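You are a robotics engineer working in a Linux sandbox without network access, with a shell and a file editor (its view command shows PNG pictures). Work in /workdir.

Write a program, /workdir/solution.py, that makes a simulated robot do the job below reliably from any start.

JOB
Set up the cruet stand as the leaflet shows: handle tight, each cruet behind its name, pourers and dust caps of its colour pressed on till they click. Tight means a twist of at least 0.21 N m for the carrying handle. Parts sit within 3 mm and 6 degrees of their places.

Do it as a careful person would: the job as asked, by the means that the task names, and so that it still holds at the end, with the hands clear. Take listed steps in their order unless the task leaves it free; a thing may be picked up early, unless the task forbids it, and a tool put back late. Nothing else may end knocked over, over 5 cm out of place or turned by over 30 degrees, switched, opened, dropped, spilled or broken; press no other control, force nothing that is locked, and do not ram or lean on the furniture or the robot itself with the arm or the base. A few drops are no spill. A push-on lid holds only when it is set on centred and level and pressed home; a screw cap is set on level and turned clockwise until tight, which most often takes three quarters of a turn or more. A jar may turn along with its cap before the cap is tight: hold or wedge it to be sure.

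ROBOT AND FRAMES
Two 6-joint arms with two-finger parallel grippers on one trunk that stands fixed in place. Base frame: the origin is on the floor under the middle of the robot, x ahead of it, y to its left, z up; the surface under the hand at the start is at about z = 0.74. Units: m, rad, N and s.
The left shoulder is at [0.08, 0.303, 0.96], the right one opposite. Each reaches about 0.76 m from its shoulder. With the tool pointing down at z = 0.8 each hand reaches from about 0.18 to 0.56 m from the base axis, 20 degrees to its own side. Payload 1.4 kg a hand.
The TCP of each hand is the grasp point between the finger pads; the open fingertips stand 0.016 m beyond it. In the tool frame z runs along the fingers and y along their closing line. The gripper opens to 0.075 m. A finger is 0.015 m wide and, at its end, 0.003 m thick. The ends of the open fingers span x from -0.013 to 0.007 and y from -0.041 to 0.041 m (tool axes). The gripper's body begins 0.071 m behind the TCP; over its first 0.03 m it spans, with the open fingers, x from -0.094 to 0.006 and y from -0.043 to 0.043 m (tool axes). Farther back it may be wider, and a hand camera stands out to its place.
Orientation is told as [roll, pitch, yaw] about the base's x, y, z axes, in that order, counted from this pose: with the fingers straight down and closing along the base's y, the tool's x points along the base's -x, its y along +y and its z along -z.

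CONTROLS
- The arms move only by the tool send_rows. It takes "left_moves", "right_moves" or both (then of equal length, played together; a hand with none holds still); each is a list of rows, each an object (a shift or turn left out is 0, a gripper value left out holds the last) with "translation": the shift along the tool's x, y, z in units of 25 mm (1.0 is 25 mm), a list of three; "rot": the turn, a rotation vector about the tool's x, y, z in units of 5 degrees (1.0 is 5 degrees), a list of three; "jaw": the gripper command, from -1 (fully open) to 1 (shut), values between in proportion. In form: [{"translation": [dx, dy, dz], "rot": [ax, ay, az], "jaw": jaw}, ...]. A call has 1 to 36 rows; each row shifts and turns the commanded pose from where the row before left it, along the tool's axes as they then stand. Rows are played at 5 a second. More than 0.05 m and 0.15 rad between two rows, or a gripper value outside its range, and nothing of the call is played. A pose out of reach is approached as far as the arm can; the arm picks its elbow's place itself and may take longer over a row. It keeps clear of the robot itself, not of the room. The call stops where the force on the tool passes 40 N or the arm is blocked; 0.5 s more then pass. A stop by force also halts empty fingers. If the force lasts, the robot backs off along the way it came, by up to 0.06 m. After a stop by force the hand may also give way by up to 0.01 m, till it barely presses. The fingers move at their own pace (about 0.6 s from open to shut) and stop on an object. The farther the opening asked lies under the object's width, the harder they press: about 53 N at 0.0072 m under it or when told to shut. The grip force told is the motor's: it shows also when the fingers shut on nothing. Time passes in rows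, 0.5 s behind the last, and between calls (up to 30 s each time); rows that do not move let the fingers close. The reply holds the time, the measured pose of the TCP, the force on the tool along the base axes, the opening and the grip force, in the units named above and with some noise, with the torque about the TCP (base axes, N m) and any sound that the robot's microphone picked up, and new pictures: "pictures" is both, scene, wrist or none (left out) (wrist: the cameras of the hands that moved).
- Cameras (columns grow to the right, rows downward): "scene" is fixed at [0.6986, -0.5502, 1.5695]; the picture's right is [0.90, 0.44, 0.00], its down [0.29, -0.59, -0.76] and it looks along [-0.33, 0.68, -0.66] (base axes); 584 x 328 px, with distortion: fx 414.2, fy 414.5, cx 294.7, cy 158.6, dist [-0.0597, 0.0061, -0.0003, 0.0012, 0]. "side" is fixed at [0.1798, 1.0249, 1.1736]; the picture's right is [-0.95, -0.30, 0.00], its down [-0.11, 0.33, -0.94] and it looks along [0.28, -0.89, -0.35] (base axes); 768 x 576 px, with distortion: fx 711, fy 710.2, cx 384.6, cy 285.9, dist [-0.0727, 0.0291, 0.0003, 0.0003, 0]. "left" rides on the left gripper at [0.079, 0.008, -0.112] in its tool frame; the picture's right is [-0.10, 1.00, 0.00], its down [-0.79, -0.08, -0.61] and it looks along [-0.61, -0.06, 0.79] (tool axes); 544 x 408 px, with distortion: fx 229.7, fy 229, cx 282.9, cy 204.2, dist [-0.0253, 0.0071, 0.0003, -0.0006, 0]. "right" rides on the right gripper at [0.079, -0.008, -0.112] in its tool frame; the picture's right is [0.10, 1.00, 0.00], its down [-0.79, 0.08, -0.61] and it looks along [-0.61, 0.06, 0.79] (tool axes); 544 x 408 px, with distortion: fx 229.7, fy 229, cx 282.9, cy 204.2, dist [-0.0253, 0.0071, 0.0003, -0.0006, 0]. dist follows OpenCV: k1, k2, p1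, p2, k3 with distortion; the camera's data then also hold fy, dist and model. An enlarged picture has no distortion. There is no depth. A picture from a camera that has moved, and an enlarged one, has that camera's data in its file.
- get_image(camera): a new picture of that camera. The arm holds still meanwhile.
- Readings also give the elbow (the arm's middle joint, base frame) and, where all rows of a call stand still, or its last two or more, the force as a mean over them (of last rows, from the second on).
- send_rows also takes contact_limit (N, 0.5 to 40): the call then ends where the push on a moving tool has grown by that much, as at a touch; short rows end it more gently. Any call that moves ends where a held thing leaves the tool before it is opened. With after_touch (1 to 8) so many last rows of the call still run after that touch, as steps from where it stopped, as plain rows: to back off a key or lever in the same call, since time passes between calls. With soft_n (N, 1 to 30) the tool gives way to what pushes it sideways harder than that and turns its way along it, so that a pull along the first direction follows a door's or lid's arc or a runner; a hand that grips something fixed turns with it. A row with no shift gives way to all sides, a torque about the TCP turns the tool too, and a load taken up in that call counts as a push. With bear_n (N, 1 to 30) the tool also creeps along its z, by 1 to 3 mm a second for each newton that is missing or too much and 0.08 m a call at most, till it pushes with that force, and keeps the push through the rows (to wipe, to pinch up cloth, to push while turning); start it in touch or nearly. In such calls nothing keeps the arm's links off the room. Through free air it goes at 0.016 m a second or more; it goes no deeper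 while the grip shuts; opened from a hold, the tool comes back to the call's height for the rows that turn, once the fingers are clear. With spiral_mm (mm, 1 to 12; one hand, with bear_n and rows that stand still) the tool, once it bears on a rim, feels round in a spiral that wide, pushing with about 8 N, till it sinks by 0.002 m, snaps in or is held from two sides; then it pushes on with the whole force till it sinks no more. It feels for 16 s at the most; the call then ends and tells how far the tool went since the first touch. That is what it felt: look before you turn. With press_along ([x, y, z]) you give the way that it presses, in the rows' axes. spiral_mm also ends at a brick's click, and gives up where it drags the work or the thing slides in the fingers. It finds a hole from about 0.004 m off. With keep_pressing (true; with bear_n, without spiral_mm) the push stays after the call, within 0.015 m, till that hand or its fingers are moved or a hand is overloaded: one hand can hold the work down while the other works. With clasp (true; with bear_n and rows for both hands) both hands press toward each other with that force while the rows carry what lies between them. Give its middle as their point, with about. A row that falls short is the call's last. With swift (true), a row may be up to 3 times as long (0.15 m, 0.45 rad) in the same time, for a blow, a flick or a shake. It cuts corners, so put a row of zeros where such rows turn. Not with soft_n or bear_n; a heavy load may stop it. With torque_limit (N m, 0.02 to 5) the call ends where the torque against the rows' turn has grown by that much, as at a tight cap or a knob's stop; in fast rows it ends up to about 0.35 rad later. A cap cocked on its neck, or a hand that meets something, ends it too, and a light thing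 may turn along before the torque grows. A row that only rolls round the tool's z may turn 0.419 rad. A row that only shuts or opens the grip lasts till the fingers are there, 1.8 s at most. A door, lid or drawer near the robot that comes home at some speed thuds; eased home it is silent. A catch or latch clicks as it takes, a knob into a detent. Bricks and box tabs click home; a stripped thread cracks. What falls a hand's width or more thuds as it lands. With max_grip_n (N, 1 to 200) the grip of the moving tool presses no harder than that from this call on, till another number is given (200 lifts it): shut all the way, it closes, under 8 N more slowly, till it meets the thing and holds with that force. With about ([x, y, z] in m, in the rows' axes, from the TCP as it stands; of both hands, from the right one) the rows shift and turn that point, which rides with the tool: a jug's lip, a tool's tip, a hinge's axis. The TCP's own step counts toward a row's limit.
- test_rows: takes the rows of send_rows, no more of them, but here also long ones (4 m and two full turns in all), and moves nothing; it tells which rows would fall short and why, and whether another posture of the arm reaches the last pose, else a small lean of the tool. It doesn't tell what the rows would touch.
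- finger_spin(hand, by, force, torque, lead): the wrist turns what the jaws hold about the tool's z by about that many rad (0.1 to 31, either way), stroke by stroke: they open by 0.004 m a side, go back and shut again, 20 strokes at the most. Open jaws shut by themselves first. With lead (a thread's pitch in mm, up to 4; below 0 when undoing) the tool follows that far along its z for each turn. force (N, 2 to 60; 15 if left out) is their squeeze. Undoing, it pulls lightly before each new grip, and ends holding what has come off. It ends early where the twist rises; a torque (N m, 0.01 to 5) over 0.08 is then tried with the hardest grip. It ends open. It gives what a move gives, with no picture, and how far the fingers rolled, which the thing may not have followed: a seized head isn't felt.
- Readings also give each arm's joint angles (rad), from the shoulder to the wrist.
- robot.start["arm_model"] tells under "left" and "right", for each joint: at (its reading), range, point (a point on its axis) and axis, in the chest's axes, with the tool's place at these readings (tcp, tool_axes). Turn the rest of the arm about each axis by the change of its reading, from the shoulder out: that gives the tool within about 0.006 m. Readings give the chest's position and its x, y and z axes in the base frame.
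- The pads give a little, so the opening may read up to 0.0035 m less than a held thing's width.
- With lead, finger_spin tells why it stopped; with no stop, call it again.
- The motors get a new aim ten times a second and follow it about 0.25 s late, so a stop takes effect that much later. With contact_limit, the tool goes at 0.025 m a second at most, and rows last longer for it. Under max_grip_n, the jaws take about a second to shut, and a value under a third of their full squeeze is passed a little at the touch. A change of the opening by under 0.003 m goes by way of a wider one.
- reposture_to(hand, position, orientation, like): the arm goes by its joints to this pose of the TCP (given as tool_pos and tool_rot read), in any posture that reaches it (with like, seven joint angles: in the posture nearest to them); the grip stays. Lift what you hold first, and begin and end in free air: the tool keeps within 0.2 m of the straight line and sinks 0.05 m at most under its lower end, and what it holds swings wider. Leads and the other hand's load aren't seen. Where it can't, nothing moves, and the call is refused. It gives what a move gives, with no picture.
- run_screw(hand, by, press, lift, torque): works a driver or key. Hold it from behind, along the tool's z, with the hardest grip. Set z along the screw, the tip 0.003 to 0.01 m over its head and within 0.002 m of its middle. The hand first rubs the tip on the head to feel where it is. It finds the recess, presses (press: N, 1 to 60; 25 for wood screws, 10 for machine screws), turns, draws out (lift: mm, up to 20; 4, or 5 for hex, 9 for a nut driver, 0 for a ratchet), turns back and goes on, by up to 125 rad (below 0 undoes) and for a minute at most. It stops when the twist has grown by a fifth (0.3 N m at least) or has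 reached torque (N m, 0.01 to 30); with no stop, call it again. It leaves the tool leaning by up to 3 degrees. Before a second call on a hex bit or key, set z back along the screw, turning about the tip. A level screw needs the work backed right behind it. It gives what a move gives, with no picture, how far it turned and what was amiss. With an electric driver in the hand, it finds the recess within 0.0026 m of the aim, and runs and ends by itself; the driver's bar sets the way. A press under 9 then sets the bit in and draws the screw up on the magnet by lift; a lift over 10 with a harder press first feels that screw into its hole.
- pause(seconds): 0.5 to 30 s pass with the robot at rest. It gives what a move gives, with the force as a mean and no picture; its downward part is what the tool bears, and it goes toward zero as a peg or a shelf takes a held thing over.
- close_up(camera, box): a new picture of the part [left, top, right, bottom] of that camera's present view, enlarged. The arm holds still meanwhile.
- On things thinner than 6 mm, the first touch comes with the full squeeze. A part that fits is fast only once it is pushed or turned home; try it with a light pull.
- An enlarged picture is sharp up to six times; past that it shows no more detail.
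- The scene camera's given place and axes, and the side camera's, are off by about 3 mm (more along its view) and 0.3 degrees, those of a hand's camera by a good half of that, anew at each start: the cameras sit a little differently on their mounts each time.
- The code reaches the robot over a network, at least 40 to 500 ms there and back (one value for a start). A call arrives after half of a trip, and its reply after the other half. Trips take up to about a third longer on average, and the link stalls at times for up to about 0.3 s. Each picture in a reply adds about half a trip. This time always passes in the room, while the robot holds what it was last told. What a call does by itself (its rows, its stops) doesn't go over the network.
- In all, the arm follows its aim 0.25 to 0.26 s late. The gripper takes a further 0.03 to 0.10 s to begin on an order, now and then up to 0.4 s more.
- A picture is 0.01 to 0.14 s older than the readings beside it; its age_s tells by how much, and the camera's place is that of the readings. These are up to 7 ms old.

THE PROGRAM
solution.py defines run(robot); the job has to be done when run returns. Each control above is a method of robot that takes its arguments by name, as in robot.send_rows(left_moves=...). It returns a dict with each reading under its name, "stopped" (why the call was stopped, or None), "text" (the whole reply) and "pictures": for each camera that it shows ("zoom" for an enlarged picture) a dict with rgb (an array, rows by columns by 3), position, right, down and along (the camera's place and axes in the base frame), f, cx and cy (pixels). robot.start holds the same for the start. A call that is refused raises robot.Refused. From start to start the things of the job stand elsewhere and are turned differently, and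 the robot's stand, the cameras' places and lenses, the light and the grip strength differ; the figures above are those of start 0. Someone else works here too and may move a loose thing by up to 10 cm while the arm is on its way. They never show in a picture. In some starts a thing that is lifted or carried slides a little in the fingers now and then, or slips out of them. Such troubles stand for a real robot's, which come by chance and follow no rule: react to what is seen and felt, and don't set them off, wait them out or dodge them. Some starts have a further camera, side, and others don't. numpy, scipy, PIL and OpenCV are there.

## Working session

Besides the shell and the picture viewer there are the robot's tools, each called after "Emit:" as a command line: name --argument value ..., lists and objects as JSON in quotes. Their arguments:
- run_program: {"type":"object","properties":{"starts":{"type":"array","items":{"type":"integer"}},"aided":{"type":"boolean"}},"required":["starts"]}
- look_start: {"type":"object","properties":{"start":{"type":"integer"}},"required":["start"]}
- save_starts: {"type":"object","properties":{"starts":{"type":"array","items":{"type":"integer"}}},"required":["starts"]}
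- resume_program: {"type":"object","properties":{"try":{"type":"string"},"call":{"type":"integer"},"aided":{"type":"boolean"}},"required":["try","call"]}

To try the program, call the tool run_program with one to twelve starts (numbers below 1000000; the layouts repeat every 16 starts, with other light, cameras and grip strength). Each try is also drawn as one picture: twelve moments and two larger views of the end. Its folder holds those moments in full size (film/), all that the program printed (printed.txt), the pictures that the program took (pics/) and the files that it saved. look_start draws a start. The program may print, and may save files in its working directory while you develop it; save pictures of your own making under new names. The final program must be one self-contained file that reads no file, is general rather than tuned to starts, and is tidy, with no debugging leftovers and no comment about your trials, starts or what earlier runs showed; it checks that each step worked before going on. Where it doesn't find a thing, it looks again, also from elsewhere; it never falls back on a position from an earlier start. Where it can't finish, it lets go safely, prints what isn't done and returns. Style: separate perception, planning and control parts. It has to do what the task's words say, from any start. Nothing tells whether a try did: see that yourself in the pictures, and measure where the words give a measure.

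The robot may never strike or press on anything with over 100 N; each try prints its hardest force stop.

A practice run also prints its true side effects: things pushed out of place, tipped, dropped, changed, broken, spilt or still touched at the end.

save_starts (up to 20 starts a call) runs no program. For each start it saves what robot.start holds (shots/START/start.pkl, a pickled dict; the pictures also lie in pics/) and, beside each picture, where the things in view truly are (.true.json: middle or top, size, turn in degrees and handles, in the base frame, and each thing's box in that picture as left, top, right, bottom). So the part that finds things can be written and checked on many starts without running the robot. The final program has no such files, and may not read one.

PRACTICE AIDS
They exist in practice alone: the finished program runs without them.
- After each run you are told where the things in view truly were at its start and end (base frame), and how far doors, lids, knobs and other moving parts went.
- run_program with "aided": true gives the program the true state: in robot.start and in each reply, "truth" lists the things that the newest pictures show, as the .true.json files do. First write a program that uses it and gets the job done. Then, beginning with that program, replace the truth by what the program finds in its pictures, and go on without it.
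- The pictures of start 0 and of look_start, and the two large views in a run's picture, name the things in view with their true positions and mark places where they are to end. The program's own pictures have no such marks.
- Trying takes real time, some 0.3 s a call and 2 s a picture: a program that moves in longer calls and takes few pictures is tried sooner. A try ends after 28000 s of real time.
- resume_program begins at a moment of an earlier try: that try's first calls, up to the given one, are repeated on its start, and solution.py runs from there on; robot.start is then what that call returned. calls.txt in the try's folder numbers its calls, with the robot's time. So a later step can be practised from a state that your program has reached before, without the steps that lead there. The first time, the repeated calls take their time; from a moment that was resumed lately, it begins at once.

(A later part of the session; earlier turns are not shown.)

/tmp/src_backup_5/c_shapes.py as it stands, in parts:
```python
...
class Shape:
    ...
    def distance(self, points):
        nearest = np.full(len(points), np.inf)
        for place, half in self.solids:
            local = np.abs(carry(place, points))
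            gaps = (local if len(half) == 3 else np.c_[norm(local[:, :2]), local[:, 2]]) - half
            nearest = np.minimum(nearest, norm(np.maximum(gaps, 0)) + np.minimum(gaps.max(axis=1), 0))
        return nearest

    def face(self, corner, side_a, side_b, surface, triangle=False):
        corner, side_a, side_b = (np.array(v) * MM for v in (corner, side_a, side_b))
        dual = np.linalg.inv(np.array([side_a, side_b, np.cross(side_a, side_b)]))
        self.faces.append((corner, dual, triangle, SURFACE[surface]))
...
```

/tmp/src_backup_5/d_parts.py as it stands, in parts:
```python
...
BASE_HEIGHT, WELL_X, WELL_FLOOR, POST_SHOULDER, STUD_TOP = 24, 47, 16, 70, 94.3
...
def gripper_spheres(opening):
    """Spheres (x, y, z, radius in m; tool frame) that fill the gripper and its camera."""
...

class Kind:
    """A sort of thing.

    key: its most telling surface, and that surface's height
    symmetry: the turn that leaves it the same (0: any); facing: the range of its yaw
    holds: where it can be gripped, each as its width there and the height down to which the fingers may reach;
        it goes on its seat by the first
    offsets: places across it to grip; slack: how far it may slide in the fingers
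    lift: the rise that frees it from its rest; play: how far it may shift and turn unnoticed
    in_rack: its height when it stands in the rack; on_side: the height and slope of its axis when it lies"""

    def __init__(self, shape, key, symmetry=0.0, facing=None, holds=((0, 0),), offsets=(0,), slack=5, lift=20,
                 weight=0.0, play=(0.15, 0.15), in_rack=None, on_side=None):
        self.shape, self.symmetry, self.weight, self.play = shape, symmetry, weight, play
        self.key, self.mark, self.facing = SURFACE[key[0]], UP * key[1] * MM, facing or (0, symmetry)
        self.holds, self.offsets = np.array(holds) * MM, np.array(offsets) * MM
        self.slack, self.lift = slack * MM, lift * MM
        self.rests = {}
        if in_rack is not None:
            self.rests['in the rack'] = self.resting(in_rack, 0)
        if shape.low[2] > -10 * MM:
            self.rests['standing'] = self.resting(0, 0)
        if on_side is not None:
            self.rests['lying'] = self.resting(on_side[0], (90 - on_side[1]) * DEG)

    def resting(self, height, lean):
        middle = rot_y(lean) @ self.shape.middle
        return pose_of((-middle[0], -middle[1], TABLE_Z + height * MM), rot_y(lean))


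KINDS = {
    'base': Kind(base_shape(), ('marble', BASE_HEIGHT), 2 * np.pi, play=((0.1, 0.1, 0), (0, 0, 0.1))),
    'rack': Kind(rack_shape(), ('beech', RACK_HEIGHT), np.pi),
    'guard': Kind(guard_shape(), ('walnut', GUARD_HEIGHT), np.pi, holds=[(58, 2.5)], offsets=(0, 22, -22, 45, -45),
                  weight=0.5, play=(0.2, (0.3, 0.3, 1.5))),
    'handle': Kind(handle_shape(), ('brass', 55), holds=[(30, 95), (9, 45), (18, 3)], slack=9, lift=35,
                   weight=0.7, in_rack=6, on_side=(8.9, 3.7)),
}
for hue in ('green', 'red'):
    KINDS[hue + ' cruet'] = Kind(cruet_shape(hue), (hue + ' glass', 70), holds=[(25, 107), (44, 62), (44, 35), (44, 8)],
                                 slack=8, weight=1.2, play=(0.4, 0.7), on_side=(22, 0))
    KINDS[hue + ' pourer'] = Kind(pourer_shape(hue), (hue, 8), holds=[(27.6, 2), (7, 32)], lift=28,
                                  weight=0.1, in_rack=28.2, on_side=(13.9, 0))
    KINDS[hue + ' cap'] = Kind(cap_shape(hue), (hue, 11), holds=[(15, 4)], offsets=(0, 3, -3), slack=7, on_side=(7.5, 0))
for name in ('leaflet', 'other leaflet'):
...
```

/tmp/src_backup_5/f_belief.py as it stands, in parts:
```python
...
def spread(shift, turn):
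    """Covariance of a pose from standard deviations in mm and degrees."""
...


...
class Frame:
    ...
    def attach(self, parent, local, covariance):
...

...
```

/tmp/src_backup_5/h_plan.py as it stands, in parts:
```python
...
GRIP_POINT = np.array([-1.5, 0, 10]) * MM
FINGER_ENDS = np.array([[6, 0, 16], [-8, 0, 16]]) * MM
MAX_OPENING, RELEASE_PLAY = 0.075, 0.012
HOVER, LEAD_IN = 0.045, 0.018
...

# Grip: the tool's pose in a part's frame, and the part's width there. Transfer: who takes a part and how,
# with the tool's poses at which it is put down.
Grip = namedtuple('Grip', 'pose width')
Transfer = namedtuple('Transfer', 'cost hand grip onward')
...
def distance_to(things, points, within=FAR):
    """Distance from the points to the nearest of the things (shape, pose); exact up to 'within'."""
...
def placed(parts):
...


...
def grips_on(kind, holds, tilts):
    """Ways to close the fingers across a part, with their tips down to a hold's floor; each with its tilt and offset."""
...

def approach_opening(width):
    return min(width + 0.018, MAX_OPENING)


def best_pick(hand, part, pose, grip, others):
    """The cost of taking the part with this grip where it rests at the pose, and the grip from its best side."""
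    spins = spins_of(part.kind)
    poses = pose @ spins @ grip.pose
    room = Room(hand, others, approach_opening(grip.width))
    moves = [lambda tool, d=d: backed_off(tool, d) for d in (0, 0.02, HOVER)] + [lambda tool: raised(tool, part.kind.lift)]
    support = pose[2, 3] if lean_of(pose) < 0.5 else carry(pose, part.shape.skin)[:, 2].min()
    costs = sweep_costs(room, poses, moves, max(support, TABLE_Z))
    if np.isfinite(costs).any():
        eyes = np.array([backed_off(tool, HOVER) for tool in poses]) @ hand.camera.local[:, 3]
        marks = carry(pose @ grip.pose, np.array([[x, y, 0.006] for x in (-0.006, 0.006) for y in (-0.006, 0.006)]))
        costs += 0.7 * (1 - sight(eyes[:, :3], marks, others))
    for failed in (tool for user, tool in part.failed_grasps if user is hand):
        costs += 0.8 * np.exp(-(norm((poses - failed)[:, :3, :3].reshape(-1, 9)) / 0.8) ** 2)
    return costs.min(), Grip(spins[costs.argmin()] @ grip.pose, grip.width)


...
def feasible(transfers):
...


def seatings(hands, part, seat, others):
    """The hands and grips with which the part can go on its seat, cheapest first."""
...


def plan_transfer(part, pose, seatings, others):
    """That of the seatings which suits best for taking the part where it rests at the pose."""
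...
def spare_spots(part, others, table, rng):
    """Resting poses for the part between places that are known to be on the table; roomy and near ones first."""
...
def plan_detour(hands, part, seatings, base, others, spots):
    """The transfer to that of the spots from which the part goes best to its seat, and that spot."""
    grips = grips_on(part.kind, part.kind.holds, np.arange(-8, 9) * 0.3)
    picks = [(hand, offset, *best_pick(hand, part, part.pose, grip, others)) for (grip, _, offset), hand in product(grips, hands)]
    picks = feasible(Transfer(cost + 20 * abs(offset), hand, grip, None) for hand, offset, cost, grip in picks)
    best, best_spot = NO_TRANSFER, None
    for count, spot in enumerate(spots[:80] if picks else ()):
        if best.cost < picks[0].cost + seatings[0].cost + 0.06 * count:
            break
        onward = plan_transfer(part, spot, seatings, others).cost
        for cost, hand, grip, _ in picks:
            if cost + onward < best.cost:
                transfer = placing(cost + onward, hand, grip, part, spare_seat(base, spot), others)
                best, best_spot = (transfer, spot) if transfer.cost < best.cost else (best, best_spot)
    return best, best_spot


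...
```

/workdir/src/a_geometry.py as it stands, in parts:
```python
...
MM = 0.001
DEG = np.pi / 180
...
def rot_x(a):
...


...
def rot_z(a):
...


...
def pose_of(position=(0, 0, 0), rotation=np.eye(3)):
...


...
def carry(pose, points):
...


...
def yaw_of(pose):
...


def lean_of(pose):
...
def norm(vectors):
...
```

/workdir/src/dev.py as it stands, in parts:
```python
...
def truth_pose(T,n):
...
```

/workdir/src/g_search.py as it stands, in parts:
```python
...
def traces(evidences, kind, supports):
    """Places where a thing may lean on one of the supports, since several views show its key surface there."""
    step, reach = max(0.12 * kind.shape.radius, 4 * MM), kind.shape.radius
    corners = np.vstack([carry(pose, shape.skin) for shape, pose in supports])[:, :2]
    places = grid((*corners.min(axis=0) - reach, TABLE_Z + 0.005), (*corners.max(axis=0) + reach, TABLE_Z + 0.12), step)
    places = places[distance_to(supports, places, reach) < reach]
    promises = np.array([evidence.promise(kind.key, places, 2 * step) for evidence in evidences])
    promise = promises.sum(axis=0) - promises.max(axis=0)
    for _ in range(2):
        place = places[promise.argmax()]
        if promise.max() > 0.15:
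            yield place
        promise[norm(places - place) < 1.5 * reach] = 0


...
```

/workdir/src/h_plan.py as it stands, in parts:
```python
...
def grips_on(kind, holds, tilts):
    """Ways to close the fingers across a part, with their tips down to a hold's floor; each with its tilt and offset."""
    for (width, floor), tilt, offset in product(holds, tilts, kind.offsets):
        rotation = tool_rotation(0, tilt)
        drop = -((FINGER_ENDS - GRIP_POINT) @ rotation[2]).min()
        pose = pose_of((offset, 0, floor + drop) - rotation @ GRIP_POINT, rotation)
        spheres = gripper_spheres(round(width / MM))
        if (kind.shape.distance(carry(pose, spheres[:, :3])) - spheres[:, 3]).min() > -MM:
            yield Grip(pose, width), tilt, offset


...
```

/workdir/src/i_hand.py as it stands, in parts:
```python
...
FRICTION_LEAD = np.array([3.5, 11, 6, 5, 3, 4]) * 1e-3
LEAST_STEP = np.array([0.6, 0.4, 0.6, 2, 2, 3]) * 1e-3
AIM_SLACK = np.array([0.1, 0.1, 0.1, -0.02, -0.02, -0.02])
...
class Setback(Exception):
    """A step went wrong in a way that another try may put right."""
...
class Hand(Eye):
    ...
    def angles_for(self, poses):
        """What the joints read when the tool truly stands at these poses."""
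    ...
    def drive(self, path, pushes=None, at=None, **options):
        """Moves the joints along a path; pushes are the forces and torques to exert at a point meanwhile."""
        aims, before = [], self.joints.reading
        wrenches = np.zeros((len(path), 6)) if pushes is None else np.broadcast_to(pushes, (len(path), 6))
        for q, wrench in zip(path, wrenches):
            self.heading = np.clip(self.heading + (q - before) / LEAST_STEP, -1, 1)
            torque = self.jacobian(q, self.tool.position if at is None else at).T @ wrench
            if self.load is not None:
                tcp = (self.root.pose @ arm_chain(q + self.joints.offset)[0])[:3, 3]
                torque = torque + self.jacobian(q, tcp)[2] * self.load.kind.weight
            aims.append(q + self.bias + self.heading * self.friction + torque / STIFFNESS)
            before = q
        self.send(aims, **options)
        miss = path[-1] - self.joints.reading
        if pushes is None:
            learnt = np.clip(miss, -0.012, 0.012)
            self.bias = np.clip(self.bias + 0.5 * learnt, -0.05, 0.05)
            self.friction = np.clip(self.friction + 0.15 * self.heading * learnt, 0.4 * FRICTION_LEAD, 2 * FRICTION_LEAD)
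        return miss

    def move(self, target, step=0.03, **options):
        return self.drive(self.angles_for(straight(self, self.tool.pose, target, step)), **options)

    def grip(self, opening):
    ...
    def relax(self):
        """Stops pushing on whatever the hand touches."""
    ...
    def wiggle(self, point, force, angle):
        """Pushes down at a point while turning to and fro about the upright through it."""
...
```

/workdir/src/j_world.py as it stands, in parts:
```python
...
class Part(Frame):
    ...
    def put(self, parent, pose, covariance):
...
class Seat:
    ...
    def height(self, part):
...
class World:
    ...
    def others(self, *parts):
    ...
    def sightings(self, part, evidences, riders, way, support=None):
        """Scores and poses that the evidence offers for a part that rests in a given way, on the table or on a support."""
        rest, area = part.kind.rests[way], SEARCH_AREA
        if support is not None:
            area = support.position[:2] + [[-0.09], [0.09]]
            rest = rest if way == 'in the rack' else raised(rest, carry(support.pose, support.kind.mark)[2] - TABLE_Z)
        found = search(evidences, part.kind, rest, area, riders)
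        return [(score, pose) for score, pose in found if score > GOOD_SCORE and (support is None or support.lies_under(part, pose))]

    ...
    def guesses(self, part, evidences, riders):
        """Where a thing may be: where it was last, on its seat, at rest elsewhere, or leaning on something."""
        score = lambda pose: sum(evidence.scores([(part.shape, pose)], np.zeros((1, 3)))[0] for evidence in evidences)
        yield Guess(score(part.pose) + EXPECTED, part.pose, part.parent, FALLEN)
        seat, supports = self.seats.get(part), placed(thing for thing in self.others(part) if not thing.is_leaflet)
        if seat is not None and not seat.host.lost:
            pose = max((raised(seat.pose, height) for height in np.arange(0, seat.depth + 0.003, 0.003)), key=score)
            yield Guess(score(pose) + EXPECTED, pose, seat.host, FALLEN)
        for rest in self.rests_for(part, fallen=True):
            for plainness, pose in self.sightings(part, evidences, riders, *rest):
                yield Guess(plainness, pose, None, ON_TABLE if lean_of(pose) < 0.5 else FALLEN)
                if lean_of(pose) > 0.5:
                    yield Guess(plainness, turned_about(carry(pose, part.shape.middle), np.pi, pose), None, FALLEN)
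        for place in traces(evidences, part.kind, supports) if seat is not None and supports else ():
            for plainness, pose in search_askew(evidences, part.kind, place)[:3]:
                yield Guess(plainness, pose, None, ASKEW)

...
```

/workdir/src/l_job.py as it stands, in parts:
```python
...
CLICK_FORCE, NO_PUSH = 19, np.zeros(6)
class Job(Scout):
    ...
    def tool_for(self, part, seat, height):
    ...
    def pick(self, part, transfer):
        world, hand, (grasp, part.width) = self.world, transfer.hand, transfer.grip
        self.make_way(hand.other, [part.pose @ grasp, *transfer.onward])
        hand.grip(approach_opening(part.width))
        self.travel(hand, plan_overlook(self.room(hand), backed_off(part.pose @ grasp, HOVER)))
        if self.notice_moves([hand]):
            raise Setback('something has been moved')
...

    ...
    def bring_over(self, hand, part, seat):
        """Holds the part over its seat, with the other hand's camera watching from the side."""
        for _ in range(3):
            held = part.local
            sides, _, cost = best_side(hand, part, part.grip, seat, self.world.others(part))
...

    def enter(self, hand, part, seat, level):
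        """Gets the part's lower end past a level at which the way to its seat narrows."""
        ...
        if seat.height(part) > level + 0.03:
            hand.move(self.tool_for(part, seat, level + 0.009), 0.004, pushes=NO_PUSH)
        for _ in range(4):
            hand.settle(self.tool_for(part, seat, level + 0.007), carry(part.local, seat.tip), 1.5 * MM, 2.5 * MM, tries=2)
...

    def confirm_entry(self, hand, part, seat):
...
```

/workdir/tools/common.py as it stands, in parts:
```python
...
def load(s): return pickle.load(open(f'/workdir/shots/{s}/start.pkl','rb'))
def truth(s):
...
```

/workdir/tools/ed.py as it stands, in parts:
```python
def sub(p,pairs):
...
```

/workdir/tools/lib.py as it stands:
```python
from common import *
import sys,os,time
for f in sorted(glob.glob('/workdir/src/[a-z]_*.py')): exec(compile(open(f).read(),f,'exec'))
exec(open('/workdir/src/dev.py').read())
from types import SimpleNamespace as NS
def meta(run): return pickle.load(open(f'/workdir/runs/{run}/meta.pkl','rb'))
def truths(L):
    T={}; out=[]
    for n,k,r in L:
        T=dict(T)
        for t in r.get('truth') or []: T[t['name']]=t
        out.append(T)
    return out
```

```bash
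cd /workdir/tools && cat > /tmp/x.py <<'E'
from ed import *
sub('src/i_hand.py',[('''        if pushes is None:
            learnt''','''        if pushes is None and norm(self.force / FRICTION_FORCE) < 1:
            learnt'''),('''LEAST_STEP =''','''FRICTION_FORCE = np.array([14, 14, 7])
LEAST_STEP ='''),('''        miss = path[-1] - self.joints.reading
''',''),('''np.clip(miss, -0.012, 0.012)''','''np.clip(path[-1] - self.joints.reading, -0.012, 0.012)'''),('''        return miss
''',''),('''        return self.drive(self.angles_for(straight''','''        self.drive(self.angles_for(straight''')])
sub('src/l_job.py',[('''            hand.move(self.tool_for(part, seat, level + 0.009), 0.004, pushes=NO_PUSH)
''','''            self.descend(hand, part, seat, level + 0.009)
'''),('''    def enter(self''','''    def descend(self, hand, part, seat, height):
        """Lowers the part to a height over its seat, working it loose where it sticks."""
        for _ in range(4):
            hand.move(self.tool_for(part, seat, height), 0.004, pushes=NO_PUSH)
            if seat.height(part) < height + 0.012:
                return
            hand.relax()
            hand.wiggle(part.position, 2, 6 * DEG)
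            self.confirm_entry(hand, part, seat)
        raise Setback('the %s sticks' % part.name)

    def enter(self''')])
sub('src/j_world.py',[("placed(thing for thing in self.others(part) if not thing.is_leaflet)","placed(self.others(part, self.parts['other leaflet']))")])
sub('src/g_search.py',[("for _ in range(2):\n        place = places[promise","for _ in range(3):\n        place = places[promise")])
sub('src/c_shapes.py',[('''np.minimum(gaps.max(axis=1), 0))
        return nearest
''','''np.minimum(gaps.max(axis=1), 0))
        for x, y, radius, _, _, order in self.holes:
            if order == 2:
                nearest = np.maximum(nearest, radius - norm(points[:, :2] - (x, y)))
        return nearest
''')])
sub('src/d_parts.py',[('''    holds: where it can be gripped, each as its width there and the height down to which the fingers may reach;
        it goes on its seat by the first
''','''    holds: where it can be gripped; it goes on its seat by the first
'''),('''class Kind:''','''class Hold:
    """A place to grip: the width there and the height down to which the fingers may reach, both told in a frame
    that may be shifted and rolled from the thing's own."""

    def __init__(self, width, floor, y=0, z=0, roll=0):
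        self.width, self.floor = width * MM, floor * MM
        self.frame = pose_of((0, y * MM, z * MM), rot_x(roll * DEG))


class Kind:'''),('holds=((0, 0),)','holds=()'),('np.array(holds) * MM','holds'),
('''np.pi, holds=[(58, 2.5)], offsets=(0, 22, -22, 45, -45),
                  weight''','''np.pi,
                  holds=[Hold(58, 2.5), Hold(6.7, 2.5, y=25.6), Hold(6.7, 2.5, y=-25.6)],
                  offsets=(0, 22, -22, WELL_X, -WELL_X), weight'''),
('holds=[(30, 95), (9, 45), (18, 3)], slack=9, lift=35,\n                   weight','holds=[Hold(30, 95), Hold(9, 45), Hold(18, 3)],\n                   slack=9, lift=35, weight'),
('holds=[(25, 107), (44, 62), (44, 35), (44, 8)],','\n                                 holds=[Hold(25, 107), Hold(44, 62), Hold(44, 35), Hold(44, 8)],'),
('holds=[(27.6, 2), (7, 32)]','holds=[Hold(27.6, 2), Hold(7, 32)]'),
('holds=[(15, 4)], offsets','\n                               holds=[Hold(15, 4), Hold(22, -4.5, z=11, roll=90), Hold(22, -4.5, z=11, roll=-90)],\n                               offsets'),(', \n',',\n')])
sub('src/h_plan.py',[('''    for (width, floor), tilt, offset in product(holds, tilts, kind.offsets):''','''    for hold, tilt, offset in product(holds, tilts, kind.offsets):'''),
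('''pose = pose_of((offset, 0, floor + drop) - rotation @ GRIP_POINT, rotation)
        spheres = gripper_spheres(round(width / MM))''','''pose = hold.frame @ pose_of((offset, 0, hold.floor + drop) - rotation @ GRIP_POINT, rotation)
        spheres = gripper_spheres(round(hold.width / MM))'''),('yield Grip(pose, width)','yield Grip(pose, hold.width)')])
E
PYTHONPATH=. python /tmp/x.py; cat lyoff.py; cat > /tmp/y.py <<'E'
from lib import *
for n in ('guard','green cap'):
    k=KINDS[n]
    for h in k.holds: print(n,h.width,[(round(t,1),round(o*1000)) for g,t,o in grips_on(k,[h],np.arange(-8,9)*.3)][:40])
E
PYTHONPATH=. python /tmp/y.py | sed 's/np.float64//g' | cut -c1-400
```

```text
from lib import *
# offline: parts dropped at random places
rng=np.random.default_rng(int(sys.argv[1])); N=int(sys.argv[2]); res={}
for s in map(int,sys.argv[3:]) if len(sys.argv)>3 else range(16):
    st=load(s); T=truth(s); W=World(NS(start=st)); J=Job(W)
    for h in W.hands:
        sg=rng.choice([-1,1]); e=np.zeros(12); e[3]=sg*4.5*DEG; e[4:6]=rng.normal(0,2.5*DEG,2); h.joints.restore(e,0); h.root.local=shifted(h.root.local,[sg*.018,0,0])
    for n in KINDS:
        p=truth_pose(T,n)
        if p is not None and n!='other leaflet': W.parts[n].put(None,p,spread(1,1))
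    W.table=np.array([p.position for p in W.others()]); out=[]
    for part,seat in W.seats.items():
        n=part.name; oth=W.others(part); t0=time.time(); ways=seatings(W.hands,part,seat,oth); d0=plan_transfer(part,part.pose,ways,oth); o=f'{n[0]+n.split()[-1][:3]}[{d0.cost:.1f} {time.time()-t0:.0f}s]'
        home=part.position
        for k in range(N if 'lying' in part.kind.rests and 'red' not in n else 0):
            while True:
                p=home+rng.uniform(0,.5)*(W.base.position-home)+rng.normal(0,.07,3); p[2]=0
                pose=pose_of(p,rot_z(rng.uniform(0,6.28)))@part.kind.rests['lying']
                if distance_to(placed(oth),carry(pose,part.shape.skin)).min()>0.001 and p[0]>.22: break
            part.put(None,pose,spread(1,1)); t0=time.time(); d=plan_transfer(part,pose,ways,oth)
            if np.isfinite(d.cost): o+=f' {d.cost:.1f}'; r='direct'
            else:
                t,spot=plan_detour(W.hands,part,ways,W.base,oth,spare_spots(part,oth,W.table,rng))
                if spot is None:
                    G=list(grips_on(part.kind,part.kind.holds,np.arange(-8,9)*.3)); pk=[(h.name[0],round(t,1),g.width) for (g,t,_),h in product(G,W.hands) if np.isfinite(best_pick(h,part,pose,g,oth)[0])]
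                    sp=spare_spots(part,oth,W.table,rng); ow=sum(np.isfinite(plan_transfer(part,x,ways,oth).cost) for x in sp[:30])
                    near=sorted((round(distance_to(placed([x]),carry(pose,part.shape.skin),.2).min()*1000),x.name) for x in oth)[:2]
                    print('   ',s,n,np.round(p[:2],2),round(np.degrees(np.arctan2(pose[1,2],pose[0,2]))),'picks',pk[:6],len(pk),'spots',len(sp),'onward ok',ow,near)
                r='none' if spot is None else 'detour'
                o+=f' NONE{np.round(p[:2],2)}g{distance_to(placed(oth),carry(pose,part.shape.skin)).min()*1000:.0f}' if spot is None else f' D{t.cost:.1f}w{t.grip.width*1000:.0f}{"s" if lean_of(spot)<.5 else "l"}({time.time()-t0:.0f}s)'
            res[n,r]=res.get((n,r),0)+1
        out.append(o); part.attach(seat.host,seat.local,spread(1,1))
    print(s,' '.join(out),flush=True)
print(sorted(res.items()))Traceback (most recent call last):
  File "/tmp/y.py", line 1, in <module>
    from lib import *
  File "/workdir/tools/lib.py", line 1, in <module>
    from common import *
  File "/workdir/tools/common.py", line 1, in <module>
    import pickle, json, glob, numpy as np, cv2
ModuleNotFoundError: No module named 'cv2'
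```

```bash
cd /workdir/tools && PYTHONPATH=.:$PYTHONPATH python /tmp/y.py | sed 's/np.float64//g' | cut -c1-400; cat > wall.py <<'E'
from lib import *
# offline: parts lying right against something
rng=np.random.default_rng(int(sys.argv[1])); N=int(sys.argv[2]); res={}
for s in map(int,sys.argv[3:]) if len(sys.argv)>3 else range(16):
    st=load(s); T=truth(s); W=World(NS(start=st)); J=Job(W)
    for n in KINDS:
        p=truth_pose(T,n)
        if p is not None and n!='other leaflet': W.parts[n].put(None,p,spread(1,1))
    W.table=np.array([p.position for p in W.others()]); out=[]
    for part,seat in W.seats.items():
        n=part.name; oth=W.others(part)
        if 'red' not in n:
          ways=seatings(W.hands,part,seat,oth); o=n[0]+n.split()[-1][:3]
          for k in range(N):
            for _ in range(100000):
                host=W.base if n=='guard' or rng.random()<.6 else W.parts['rack']
                way=rng.choice([w for w in part.kind.rests if w!='in the rack'],p=None) if 'cap' in n else list(part.kind.rests)[-1]
                p=host.position+rng.normal(0,.08,3); p[2]=0
                pose=pose_of(p,rot_z(yaw_of(host.pose)+rng.integers(4)*np.pi/2+rng.normal(0,.03)))@part.kind.rests[way]
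                if 0<distance_to(placed(oth),carry(pose,part.shape.skin)).min()<0.002 and distance_to(placed([host]),carry(pose,part.shape.skin)).min()<0.002 and p[0]>.22: break
            part.put(None,pose,spread(1,1)); t0=time.time(); d=plan_transfer(part,pose,ways,oth)
            if np.isfinite(d.cost): o+=f' {d.cost:.1f}'; r='direct'
            else:
                t,spot=plan_detour(W.hands,part,ways,W.base,oth,spare_spots(part,oth,W.table,rng)); r='none' if spot is None else 'detour'
                o+=f' NONE{np.round(p[:2],2)}{way[0]}' if spot is None else f' D{t.cost:.1f}w{t.grip.width*1000:.0f}{"s" if lean_of(spot)<.5 else "l"}({time.time()-t0:.0f}s)'
            res[n,r]=res.get((n,r),0)+1
          out.append(o)
        part.attach(seat.host,seat.local,spread(1,1))
    print(s,' | '.join(out),flush=True)
print(sorted(res.items()))
E
(OMP_NUM_THREADS=1 timeout 500 python wall.py 1 3 0 1 2 3 4 > /tmp/w1.txt 2>&1 & OMP_NUM_THREADS=1 timeout 500 python wall.py 2 3 5 6 7 8 9 > /tmp/w2.txt 2>&1; wait); cat /tmp/w1.txt /tmp/w2.txt
```

```text
guard 0.058 [((-2.4), 0), ((-2.4), 22), ((-2.4), -22), ((-2.4), 47), ((-2.4), -47), ((-2.1), 0), ((-2.1), 22), ((-2.1), -22), ((-2.1), 47), ((-2.1), -47), ((-1.8), 0), ((-1.8), 22), ((-1.8), -22), ((-1.8), 47), ((-1.8), -47), ((-1.5), 0), ((-1.5), 22), ((-1.5), 47), ((-1.2), 0), ((-1.2), 22), ((-1.2), 47), ((-0.9), 0), ((-0.9), 22), ((-0.9), -22), ((-0.9), 47), ((-0.6), 0), ((-0.6), 22), ((-0.6), 
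guard 0.0067 [((-2.4), 47), ((-2.4), -47), ((0.0), 47), ((0.0), -47), ((0.3), 47), ((0.3), -47), ((0.6), 47), ((0.6), -47), ((0.9), 47), ((0.9), -47)]
guard 0.0067 [((-2.4), 47), ((-2.4), -47), ((0.0), 47), ((0.0), -47), ((0.3), 47), ((0.3), -47), ((0.6), 47), ((0.6), -47), ((0.9), 47), ((0.9), -47)]
green cap 0.015 [((-2.4), 0), ((-2.4), 3), ((-2.4), -3), ((-2.1), 0), ((-2.1), 3), ((-2.1), -3), ((-1.8), 0), ((-1.8), 3), ((-1.8), -3), ((-1.5), 0), ((-1.5), 3), ((-1.5), -3), ((-1.2), 0), ((-1.2), 3), ((-1.2), -3), ((-0.9), 0), ((-0.9), 3), ((-0.9), -3), ((-0.6), 0), ((-0.6), 3), ((-0.6), -3), ((-0.3), 0), ((-0.3), 3), ((-0.3), -3), ((0.0), 0), ((0.0), 3), ((0.0), -3), ((0.3), 0), ((0.3), 3), ((
green cap 0.022 [((-2.4), 0), ((-2.4), 3), ((-2.4), -3), ((-2.1), 0), ((-2.1), 3), ((-2.1), -3), ((-1.8), 0), ((-1.8), 3), ((-1.8), -3), ((-1.5), 0), ((-1.5), 3), ((-1.5), -3), ((-1.2), 0), ((-1.2), 3), ((-1.2), -3), ((-0.9), 0), ((-0.9), 3), ((-0.9), -3), ((-0.6), 0), ((-0.6), 3), ((-0.6), -3), ((-0.3), 0), ((-0.3), 3), ((-0.3), -3), ((0.0), 0), ((0.0), 3), ((0.0), -3), ((0.3), 0), ((0.3), 3), ((
green cap 0.022 [((-2.4), 0), ((-2.4), 3), ((-2.4), -3), ((-2.1), 0), ((-2.1), 3), ((-2.1), -3), ((-1.8), 0), ((-1.8), 3), ((-1.8), -3), ((-1.5), 0), ((-1.5), 3), ((-1.5), -3), ((-1.2), 0), ((-1.2), 3), ((-1.2), -3), ((-0.9), 0), ((-0.9), 3), ((-0.9), -3), ((-0.6), 0), ((-0.6), 3), ((-0.6), -3), ((-0.3), 0), ((-0.3), 3), ((-0.3), -3), ((0.0), 0), ((0.0), 3), ((0.0), -3), ((0.3), 0), ((0.3), 3), ((
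0 ggua D1.2w7s(1s) 0.0 0.7 | hhan 2.0 D2.0w30l(1s) NONE[0.52 0.53]l | gcru 4.1 D1.4w44l(1s) 0.7 | gpou NONE[0.42 0.46]l NONE[0.55 0.53]l NONE[0.54 0.51]l | gcap D2.1w15l(4s) 2.7 0.6
1 ggua D1.0w7s(1s) 1.4 0.7 | hhan D2.2w30l(3s) 5.0 NONE[0.45 0.13]l | gcru 2.1 D1.1w44l(2s) 2.8 | gpou D1.5w28l(3s) NONE[0.45 0.1 ]l NONE[0.42 0.1 ]l | gcap NONE[0.32 0.17]l NONE[0.35 0.19]l NONE[0.37 0.14]l
2 ggua 0.7 D1.4w7s(1s) D1.0w7s(2s) | hhan D4.2w30l(2s) D3.7w18l(2s) 3.9 | gcru NONE[ 0.5  -0.17]l NONE[0.47 0.04]l 3.3 | gpou 2.6 NONE[ 0.5  -0.12]l NONE[0.46 0.02]l | gcap D4.6w22l(7s) NONE[0.34 0.03]l 1.9
3 ggua NONE[0.58 0.14]s D1.1w7s(1s) 0.0 | hhan NONE[ 0.55 -0.32]l 2.0 D3.4w9l(1s) | gcru 2.1 D0.6w44l(1s) 2.3 | gpou D1.2w7l(2s) NONE[ 0.58 -0.25]l 5.5 | gcap 2.5 2.2 NONE[ 0.57 -0.26]l
4 ggua D1.0w7s(2s) D1.3w7s(1s) 0.0 | hhan D3.4w30l(6s) D2.7w9l(3s) 3.4 | gcru 1.6 D1.0w44l(2s) 2.4 | gpou NONE[ 0.4  -0.21]l NONE[0.31 0.11]l 5.4 | gcap 3.9 1.3 2.9
[(('green cap', 'detour'), 2), (('green cap', 'direct'), 8), (('green cap', 'none'), 5), (('green cruet', 'detour'), 4), (('green cruet', 'direct'), 9), (('green cruet', 'none'), 2), (('green pourer', 'detour'), 2), (('green pourer', 'direct'), 3), (('green pourer', 'none'), 10), (('guard', 'detour'), 7), (('guard', 'direct'), 7), (('guard', 'none'), 1), (('handle', 'detour'), 7), (('handle', 'direct'), 5), (('handle', 'none'), 3)]
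5 ggua D1.0w7s(1s) D1.0w7s(1s) 0.0 | hhan 2.0 D3.8w9l(2s) NONE[ 0.35 -0.11]l | gcru 2.0 D2.8w25l(1s) NONE[ 0.47 -0.08]l | gpou NONE[ 0.61 -0.2 ]l NONE[0.41 0.03]l NONE[ 0.35 -0.15]l | gcap NONE[ 0.39 -0.02]l 3.4 NONE[ 0.46 -0.03]s
6 ggua 0.5 D3.1w7s(1s) D1.0w7s(1s) | hhan NONE[0.46 0.17]l D2.0w30l(3s) NONE[ 0.4  -0.14]l | gcru NONE[0.48 0.1 ]l 2.0 2.3 | gpou D1.2w7l(2s) 2.1 1.2 | gcap 2.6 2.0 NONE[ 0.51 -0.06]s
7 ggua D1.4w7s(1s) D1.2w7s(1s) 0.0 | hhan NONE[0.5  0.11]l NONE[0.43 0.01]l D3.3w18l(2s) | gcru 0.7 D1.0w44l(4s) D1.6w25l(2s) | gpou 2.0 NONE[0.54 0.04]l NONE[ 0.53 -0.11]l | gcap NONE[ 0.53 -0.1 ]s D3.2w22l(6s) D2.6w22l(5s)
8 ggua D1.4w7s(1s) 0.0 D1.0w7s(1s) | hhan NONE[0.28 0.15]l 2.6 NONE[ 0.4  -0.05]l | gcru D0.7w44l(2s) NONE[ 0.39 -0.08]l D0.6w44l(2s) | gpou NONE[ 0.43 -0.15]l NONE[ 0.4  -0.09]l 2.0 | gcap NONE[0.31 0.09]l 1.7 NONE[0.25 0.03]l
9 ggua D1.0w7s(1s) 0.3 1.0 | hhan NONE[ 0.41 -0.15]l NONE[ 0.4  -0.12]l NONE[0.48 0.13]l | gcru 2.4 0.6 NONE[0.48 0.13]l | gpou D1.6w7l(3s) 2.5 3.5 | gcap 2.9 2.3 D2.5w22l(5s)
[(('green cap', 'detour'), 3), (('green cap', 'direct'), 6), (('green cap', 'none'), 6), (('green cruet', 'detour'), 5), (('green cruet', 'direct'), 6), (('green cruet', 'none'), 4), (('green pourer', 'detour'), 2), (('green pourer', 'direct'), 6), (('green pourer', 'none'), 7), (('guard', 'detour'), 9), (('guard', 'direct'), 6), (('handle', 'detour'), 3), (('handle', 'direct'), 2), (('handle', 'none'), 10)]
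```

```bash
cd /workdir/tools && grep -n "approach_opening\|Grip(" ../src/*.py | cut -c1-170 && cat > /tmp/x.py <<'E'
from ed import *
sub('src/h_plan.py',[('''# Grip: the tool's pose in a part's frame, and the part's width there. Transfer: who takes a part and how,
# with the tool's poses at which it is put down.
Grip = namedtuple('Grip', 'pose width')''','''# Grip: the tool's pose in a part's frame, the part's width there, and by how much more the fingers are opened.
# Transfer: who takes a part and how, with the tool's poses at which it is put down.
Grip = namedtuple('Grip', 'pose width play', defaults=[0.017])'''),('''def approach_opening(width):
    return min(width + 0.018, MAX_OPENING)


''',''),('approach_opening(grip.width)','grip.width + grip.play'),('Grip(spins[costs.argmin()] @ grip.pose, grip.width)','grip._replace(pose=spins[costs.argmin()] @ grip.pose)'),
('''    grips = grips_on(part.kind, part.kind.holds, np.arange(-8, 9) * 0.3)
    picks = [(hand, offset, *best_pick(hand, part, part.pose, grip, others)) for (grip, _, offset), hand in product(grips, hands)]
    picks = feasible(Transfer(cost + 20 * abs(offset), hand, grip, None) for hand, offset, cost, grip in picks)
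''','''    picks = []
    for (grip, _, offset), hand in product(grips_on(part.kind, part.kind.holds, np.arange(-8, 9) * 0.3), hands):
        for play, extra in ((grip.play, 0), (NARROW_PLAY, 2)):
            cost, chosen = best_pick(hand, part, part.pose, grip._replace(play=play), others)
            picks.append(Transfer(cost + extra + 20 * abs(offset), hand, chosen, None))
    picks = feasible(picks)
'''),('MAX_OPENING, RELEASE_PLAY = 0.075, 0.012','MAX_OPENING, RELEASE_PLAY, NARROW_PLAY = 0.075, 0.012, 0.007')])
sub('src/l_job.py',[('(grasp, part.width) =','(grasp, part.width, play) ='),('approach_opening(part.width)','part.width + play')])
E
PYTHONPATH=. python /tmp/x.py; (OMP_NUM_THREADS=1 timeout 550 python wall.py 1 3 0 1 2 3 4 > /tmp/w1.txt 2>&1 & OMP_NUM_THREADS=1 timeout 550 python wall.py 2 3 5 6 7 8 9 > /tmp/w2.txt 2>&1; wait); cat /tmp/w1.txt /tmp/w2.txt | cut -c1-330
```

```text
../src/h_plan.py:177:            yield Grip(pose, hold.width), tilt, offset
../src/h_plan.py:206:def approach_opening(width):
../src/h_plan.py:214:    room = Room(hand, others, approach_opening(grip.width))
../src/h_plan.py:224:    return costs.min(), Grip(spins[costs.argmin()] @ grip.pose, grip.width)
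../src/j_world.py:30:        return Grip(inverse(self.local), self.width)
../src/l_job.py:23:        hand.grip(approach_opening(part.width))
0 ggua D1.2w7s(1s) 0.0 0.7 | hhan 2.0 D2.0w30l(2s) D5.4w9l(2s) | gcru 4.1 D1.4w44l(3s) 0.7 | gpou D4.3w7l(1s) NONE[0.55 0.53]l NONE[0.54 0.51]l | gcap D2.1w15l(5s) 2.7 0.6
1 ggua D1.0w7s(1s) 1.4 0.7 | hhan D2.2w30l(3s) 5.0 D6.1w9l(2s) | gcru 1.9 D1.1w44l(3s) 2.0 | gpou D1.5w28l(3s) D4.8w7l(3s) D4.7w7l(2s) | gcap 4.4 NONE[0.42 0.2 ]l NONE[0.37 0.21]s
2 ggua 0.0 D1.0w7s(2s) D1.2w7s(1s) | hhan NONE[0.39 0.17]l D5.8w9l(2s) D5.9w9l(2s) | gcru D4.0w44l(4s) 0.9 D4.3w44l(3s) | gpou 8.2 D5.1w7l(3s) D3.6w28l(5s) | gcap 3.8 2.6 NONE[0.4  0.11]l
3 ggua NONE[0.57 0.02]s D1.0w7s(2s) NONE[0.57 0.07]s | hhan NONE[0.55 0.07]l D3.0w30l(2s) NONE[0.44 0.06]l | gcru 1.2 2.0 D2.4w44l(5s) | gpou D4.2w7l(3s) D4.5w7l(4s) 2.0 | gcap 1.2 D2.2w15l(7s) NONE[ 0.58 -0.23]l
4 ggua 0.5 D1.8w7s(1s) D1.2w7s(2s) | hhan D4.6w9l(5s) NONE[ 0.4  -0.21]l 3.9 | gcru 1.2 NONE[ 0.48 -0.27]l D3.6w25s(2s) | gpou D2.5w7l(5s) D3.0w28l(4s) NONE[0.23 0.01]l | gcap D3.1w22l(8s) D2.2w15l(11s) 0.5
[(('green cap', 'detour'), 4), (('green cap', 'direct'), 7), (('green cap', 'none'), 4), (('green cruet', 'detour'), 6), (('green cruet', 'direct'), 8), (('green cruet', 'none'), 1), (('green pourer', 'detour'), 10), (('green pourer', 'direct'), 2), (('green pourer', 'none'), 3), (('guard', 'detour'), 7), (('guard', 'direct'), 6
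5 ggua D1.0w7s(1s) D1.0w7s(1s) 0.0 | hhan 2.0 D3.8w9l(3s) D5.7w9l(2s) | gcru 1.6 D2.9w25l(2s) D3.6w25s(1s) | gpou NONE[ 0.61 -0.2 ]l D4.7w7l(3s) D5.3w7l(3s) | gcap NONE[ 0.39 -0.02]l 3.3 NONE[ 0.46 -0.03]s
6 ggua 0.5 D3.1w7s(1s) D1.0w7s(2s) | hhan D6.5w9l(3s) 4.5 D5.7w9l(3s) | gcru 0.9 2.2 3.4 | gpou D1.5w7l(3s) D4.5w7l(2s) D1.2w28l(3s) | gcap 2.7 NONE[0.35 0.15]s 2.3
7 ggua D1.0w7s(1s) 2.2 D1.7w7s(1s) | hhan D5.9w9l(2s) 2.0 2.0 | gcru 1.4 5.5 D2.2w44l(3s) | gpou D3.3w28l(6s) 3.2 3.1 | gcap NONE[ 0.49 -0.05]l D1.2w15s(3s) 3.1
8 ggua 0.0 D1.0w7s(2s) 1.2 | hhan 3.8 D6.5w9l(3s) 4.7 | gcru NONE[0.23 0.05]l NONE[ 0.39 -0.08]l 1.2 | gpou NONE[0.38 0.05]l D5.1w7l(4s) D3.9w7l(3s) | gcap NONE[0.35 0.08]l 1.8 NONE[0.25 0.04]s
9 ggua 1.0 1.0 1.0 | hhan D2.0w18l(3s) D5.3w9l(3s) D2.0w30l(2s) | gcru 2.7 D1.2w44l(5s) 3.2 | gpou NONE[0.52 0.08]l 2.1 D4.7w7l(3s) | gcap 2.1 0.4 D2.2w15s(4s)
[(('green cap', 'detour'), 2), (('green cap', 'direct'), 7), (('green cap', 'none'), 6), (('green cruet', 'detour'), 4), (('green cruet', 'direct'), 9), (('green cruet', 'none'), 2), (('green pourer', 'detour'), 9), (('green pourer', 'direct'), 3), (('green pourer', 'none'), 3), (('guard', 'detour'), 7), (('guard', 'direct'), 8)
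```

```bash
cd /workdir && cat tools/moves.py | head -30; grep -h "not where it was\|has been moved" runs/01[1-7]_*/printed.txt | sort | uniq -c
```

```text
from lib import *
import re
for d in sorted(glob.glob(f'/workdir/runs/{sys.argv[1]}_start*'),key=lambda d:int(d.split('start')[1])):
    try: L=pickle.load(open(d+'/log.pkl','rb'))
    except: continue
    T=truths(L); txt=open(d+'/dbg.txt').read()
    print('==',d.split('/')[-1])
    held={}
    for i in range(1,len(L)):
        for n,t in T[i].items():
            p=T[i-1].get(n)
            if p and n in TRUE_NAMES.values() and n!='leaflet' and norm(np.array(t['centre'][:2])-p['centre'][:2])>.006 and abs(t['centre'][2]-p['centre'][2])<.002 and t['centre'][2]<.83 and abs(T[0].get(n,t)['centre'][2]-t['centre'][2])<.002:
                print('   true move',i,n,p['centre'],t['centre'],p['yaw'],t['yaw'])
    for m in re.finditer(r'\[(\d+)\] notice_moves -> (\[.+\])\n\[\d+\] SETBACK',txt): print('   alarm',m[1],m[2])
    del L
      1 green cruet: the green cruet is not where it was
      2 green pourer: something has been moved
     12 green pourer: the green pourer is not where it was
      2 guard: something has been moved
      2 guard: the guard is not where it was
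      1 handle: something has been moved
     10 red cap: something has been moved
      2 red cap: the red cap is not where it was
      1 red cruet: the red cruet is not where it was
      7 red pourer: something has been moved
      4 red pourer: the red pourer is not where it was
```

```bash
cd /workdir/tools && for r in 011 013 014; do python moves.py $r 2>&1 | grep -v alarm | awk '/^==/{h=$0;next}{print h,$0}' | cut -c1-140; done | head -40
```

```text
== 011_start7    true move 419 red dust cap [0.308, -0.164, 0.751] [0.308, -0.17, 0.751] -129.0 -129.0
== 013_start10    true move 456 red dust cap [0.497, -0.136, 0.751] [0.519, -0.144, 0.751] -1.0 -1.0
== 013_start10    true move 457 red dust cap [0.519, -0.144, 0.751] [0.535, -0.149, 0.751] -1.0 -1.0
== 013_start10    true move 458 red dust cap [0.535, -0.149, 0.751] [0.56, -0.158, 0.751] -1.0 -1.0
== 014_start35    true move 32 walnut guard [0.367, 0.075, 0.746] [0.368, 0.091, 0.746] 75.0 75.0
== 014_start35    true move 33 walnut guard [0.368, 0.091, 0.746] [0.37, 0.119, 0.746] 75.0 75.0
== 014_start35    true move 34 walnut guard [0.37, 0.119, 0.746] [0.373, 0.162, 0.746] 75.0 76.0
```

```bash
cd /workdir/src && mkdir -p ../old/exp && mv exp*.py ../old/exp/ && cp -r /workdir/src /tmp/src_backup_6 && awk 'length>120{c[FILENAME]++} END{for(f in c)print f,c[f]}' [a-z]_*.py; python -m pyflakes --version 2>&1 | head -1; awk 'length>120{print FILENAME":"FNR": "$0}' [a-z]_*.py
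```

```text
h_plan.py 11
d_parts.py 2
i_hand.py 1
j_world.py 8
e_view.py 1
l_job.py 4
k_job.py 3
g_search.py 3
python3.13: No module named pyflakes
d_parts.py:35:         (0, 0, 'brass', 0), (8.9, 0, 'brass', 1), (8.9, 18, 'brass', 1), (4.45, 24, 'brass', 1), (4.45, 86, 'walnut', 0.3),
d_parts.py:53:         (0, -PLUG_LENGTH, 'rubber', 0), (7, -PLUG_LENGTH, 'rubber', 0.7), (8.75, -13, 'rubber', 0.7), (8.75, 0, colour, 0),
e_view.py:139:         suits = (slack[0] + (1 - slack[0]) * likeness(before, first)) * (slack[1] + (1 - slack[1]) * likeness(after, second))
g_search.py:16:     pixels = np.stack(np.meshgrid(*(np.arange(a - 2 * gap * step, b + 2 * gap * step, step) for a, b in zip(low, high))), axis=-1)
g_search.py:56:         return rows, columns, self.view.shows(pixels) & (local[..., 2] > 0.03) & (local[..., 2] < self.depth[rows, columns] + 0.004)
g_search.py:104:     promises = np.array([evidence.promise(kind.key, places + UP * carry(rest, kind.mark)[2], 2 * step) for evidence in evidences])
h_plan.py:56:     links = [wrist + 0.065 * ahead, wrist - 0.03 * ahead] + [bend + share * (elbow - bend) for share in (0, 0.33, 0.66, 1)]
h_plan.py:112:                              rot_z(np.interp(share, (0, 1), headings)) @ rot_of(share * tip) @ first) for share in shares])
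h_plan.py:170:     """Ways to close the fingers across a part, with their tips down to a hold's floor; each with its tilt and offset."""
h_plan.py:211:     moves = [lambda tool, d=d: backed_off(tool, d) for d in (0, 0.02, HOVER)] + [lambda tool: raised(tool, part.kind.lift)]
h_plan.py:257:     return sorted((transfer for transfer in transfers if np.isfinite(transfer.cost)), key=lambda transfer: transfer.cost)
h_plan.py:287:     spots = [pose_of(place, rot_z(rng.uniform(0, 2 * np.pi))) @ rests[index % len(rests)] for index, place in enumerate(places)]
h_plan.py:323:     rotations = np.array([tool_rotation(azimuth, tilt) for azimuth in np.arange(24) * np.pi / 12 for tilt in np.arange(6) * 0.2])
h_plan.py:350:     costs = 1.5 * np.log(distances) + 2 * sameness(lines, target, seen_from) + np.where(poses[:, 2, 3] > lowest, 0, np.inf)
h_plan.py:361:     costs = 1.5 * np.log(distances) + 3 * np.maximum(1 - gaps / 0.1, 0) ** 2 + np.where(poses[:, 2, 3] > 0.93, 0, np.inf)
h_plan.py:364:     return best_view(room, poses, costs, marks, [thing for thing in things if thing not in (seat.host, hand.other.load)])
h_plan.py:375:     gaps = Room(hand, [], hand.opening, other_at=[*way, *(raised(pose, 0.08) for pose in way)]).arm_gap(arm_balls(hand, np.array(places)))
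i_hand.py:160:             self.friction = np.clip(self.friction + 0.15 * self.heading * learnt, 0.4 * FRICTION_LEAD, 2 * FRICTION_LEAD)
j_world.py:100:         seats[cruet.name] = Seat(base, at(x, CRUET_SEAT), [HANDLE_SEAT - CRUET_SEAT, BASE_HEIGHT - CRUET_SEAT], 0.4, guide=parts['guard'])
j_world.py:114:         self.eyes = [Eye(robot, self.belief, name) for name in ('scene', 'side') if name in robot.start['pictures']] + self.hands
j_world.py:155:             body.loosen(spread(0.5, 0.6) if body.parent in [hand.tool for hand in self.hands] else spread(*body.kind.play))
j_world.py:166:                 if sum(again.values()) > sum(found.values()) + 0.15 and any(again.get(body, 0) >= GOOD_FIT for body in strays):
j_world.py:191:         return [Evidence(view, known) for view in views], [(rider.shape, inverse(part.pose) @ rider.pose) for rider in riders]
j_world.py:202:         """Scores and poses that the evidence offers for a part that rests in a given way, on the table or on a support."""
j_world.py:208:         return [(score, pose) for score, pose in found if score > GOOD_SCORE and (support is None or support.lies_under(part, pose))]
j_world.py:275:             qualities = [quality for eye, view in views.items() for quality in self.fit(view, eye.camera, [part]).values()]
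k_job.py:39:                 self.try_travel(hand, pose_of(hand.root.position + rot_z(azimuth) @ (reach, 0, 0.06), tool_rotation(azimuth, tilt)))
k_job.py:56:         views = [view for view in views if found[view][0] > GOOD_SCORE and world.sees(view.eye, base) or view.eye not in world.hands]
k_job.py:92:         moved = [part for part in world.others() if part.parent is None and not part.is_leaflet and world.has_moved(part, views)]
l_job.py:39:         part.attach(hand.tool, nudged(inverse(grasp), unsquared * (1, 0, 1, 0, 1, 0)), spread((1.5, 0.7, 1.5), (1, 2.5, 1)))
l_job.py:62:         stand = [thing for thing in (world.base, world.parts['guard']) if thing is world.base or thing.rides_on(world.base)]
l_job.py:104:             hand.settle(self.tool_for(part, seat, level + 0.007), carry(part.local, seat.tip), 1.5 * MM, 2.5 * MM, tries=2)
l_job.py:222:             goal = placing(0, hand, part.grip, part, spare_seat(self.world.base, pose), self.world.others(part)).onward[0]
```

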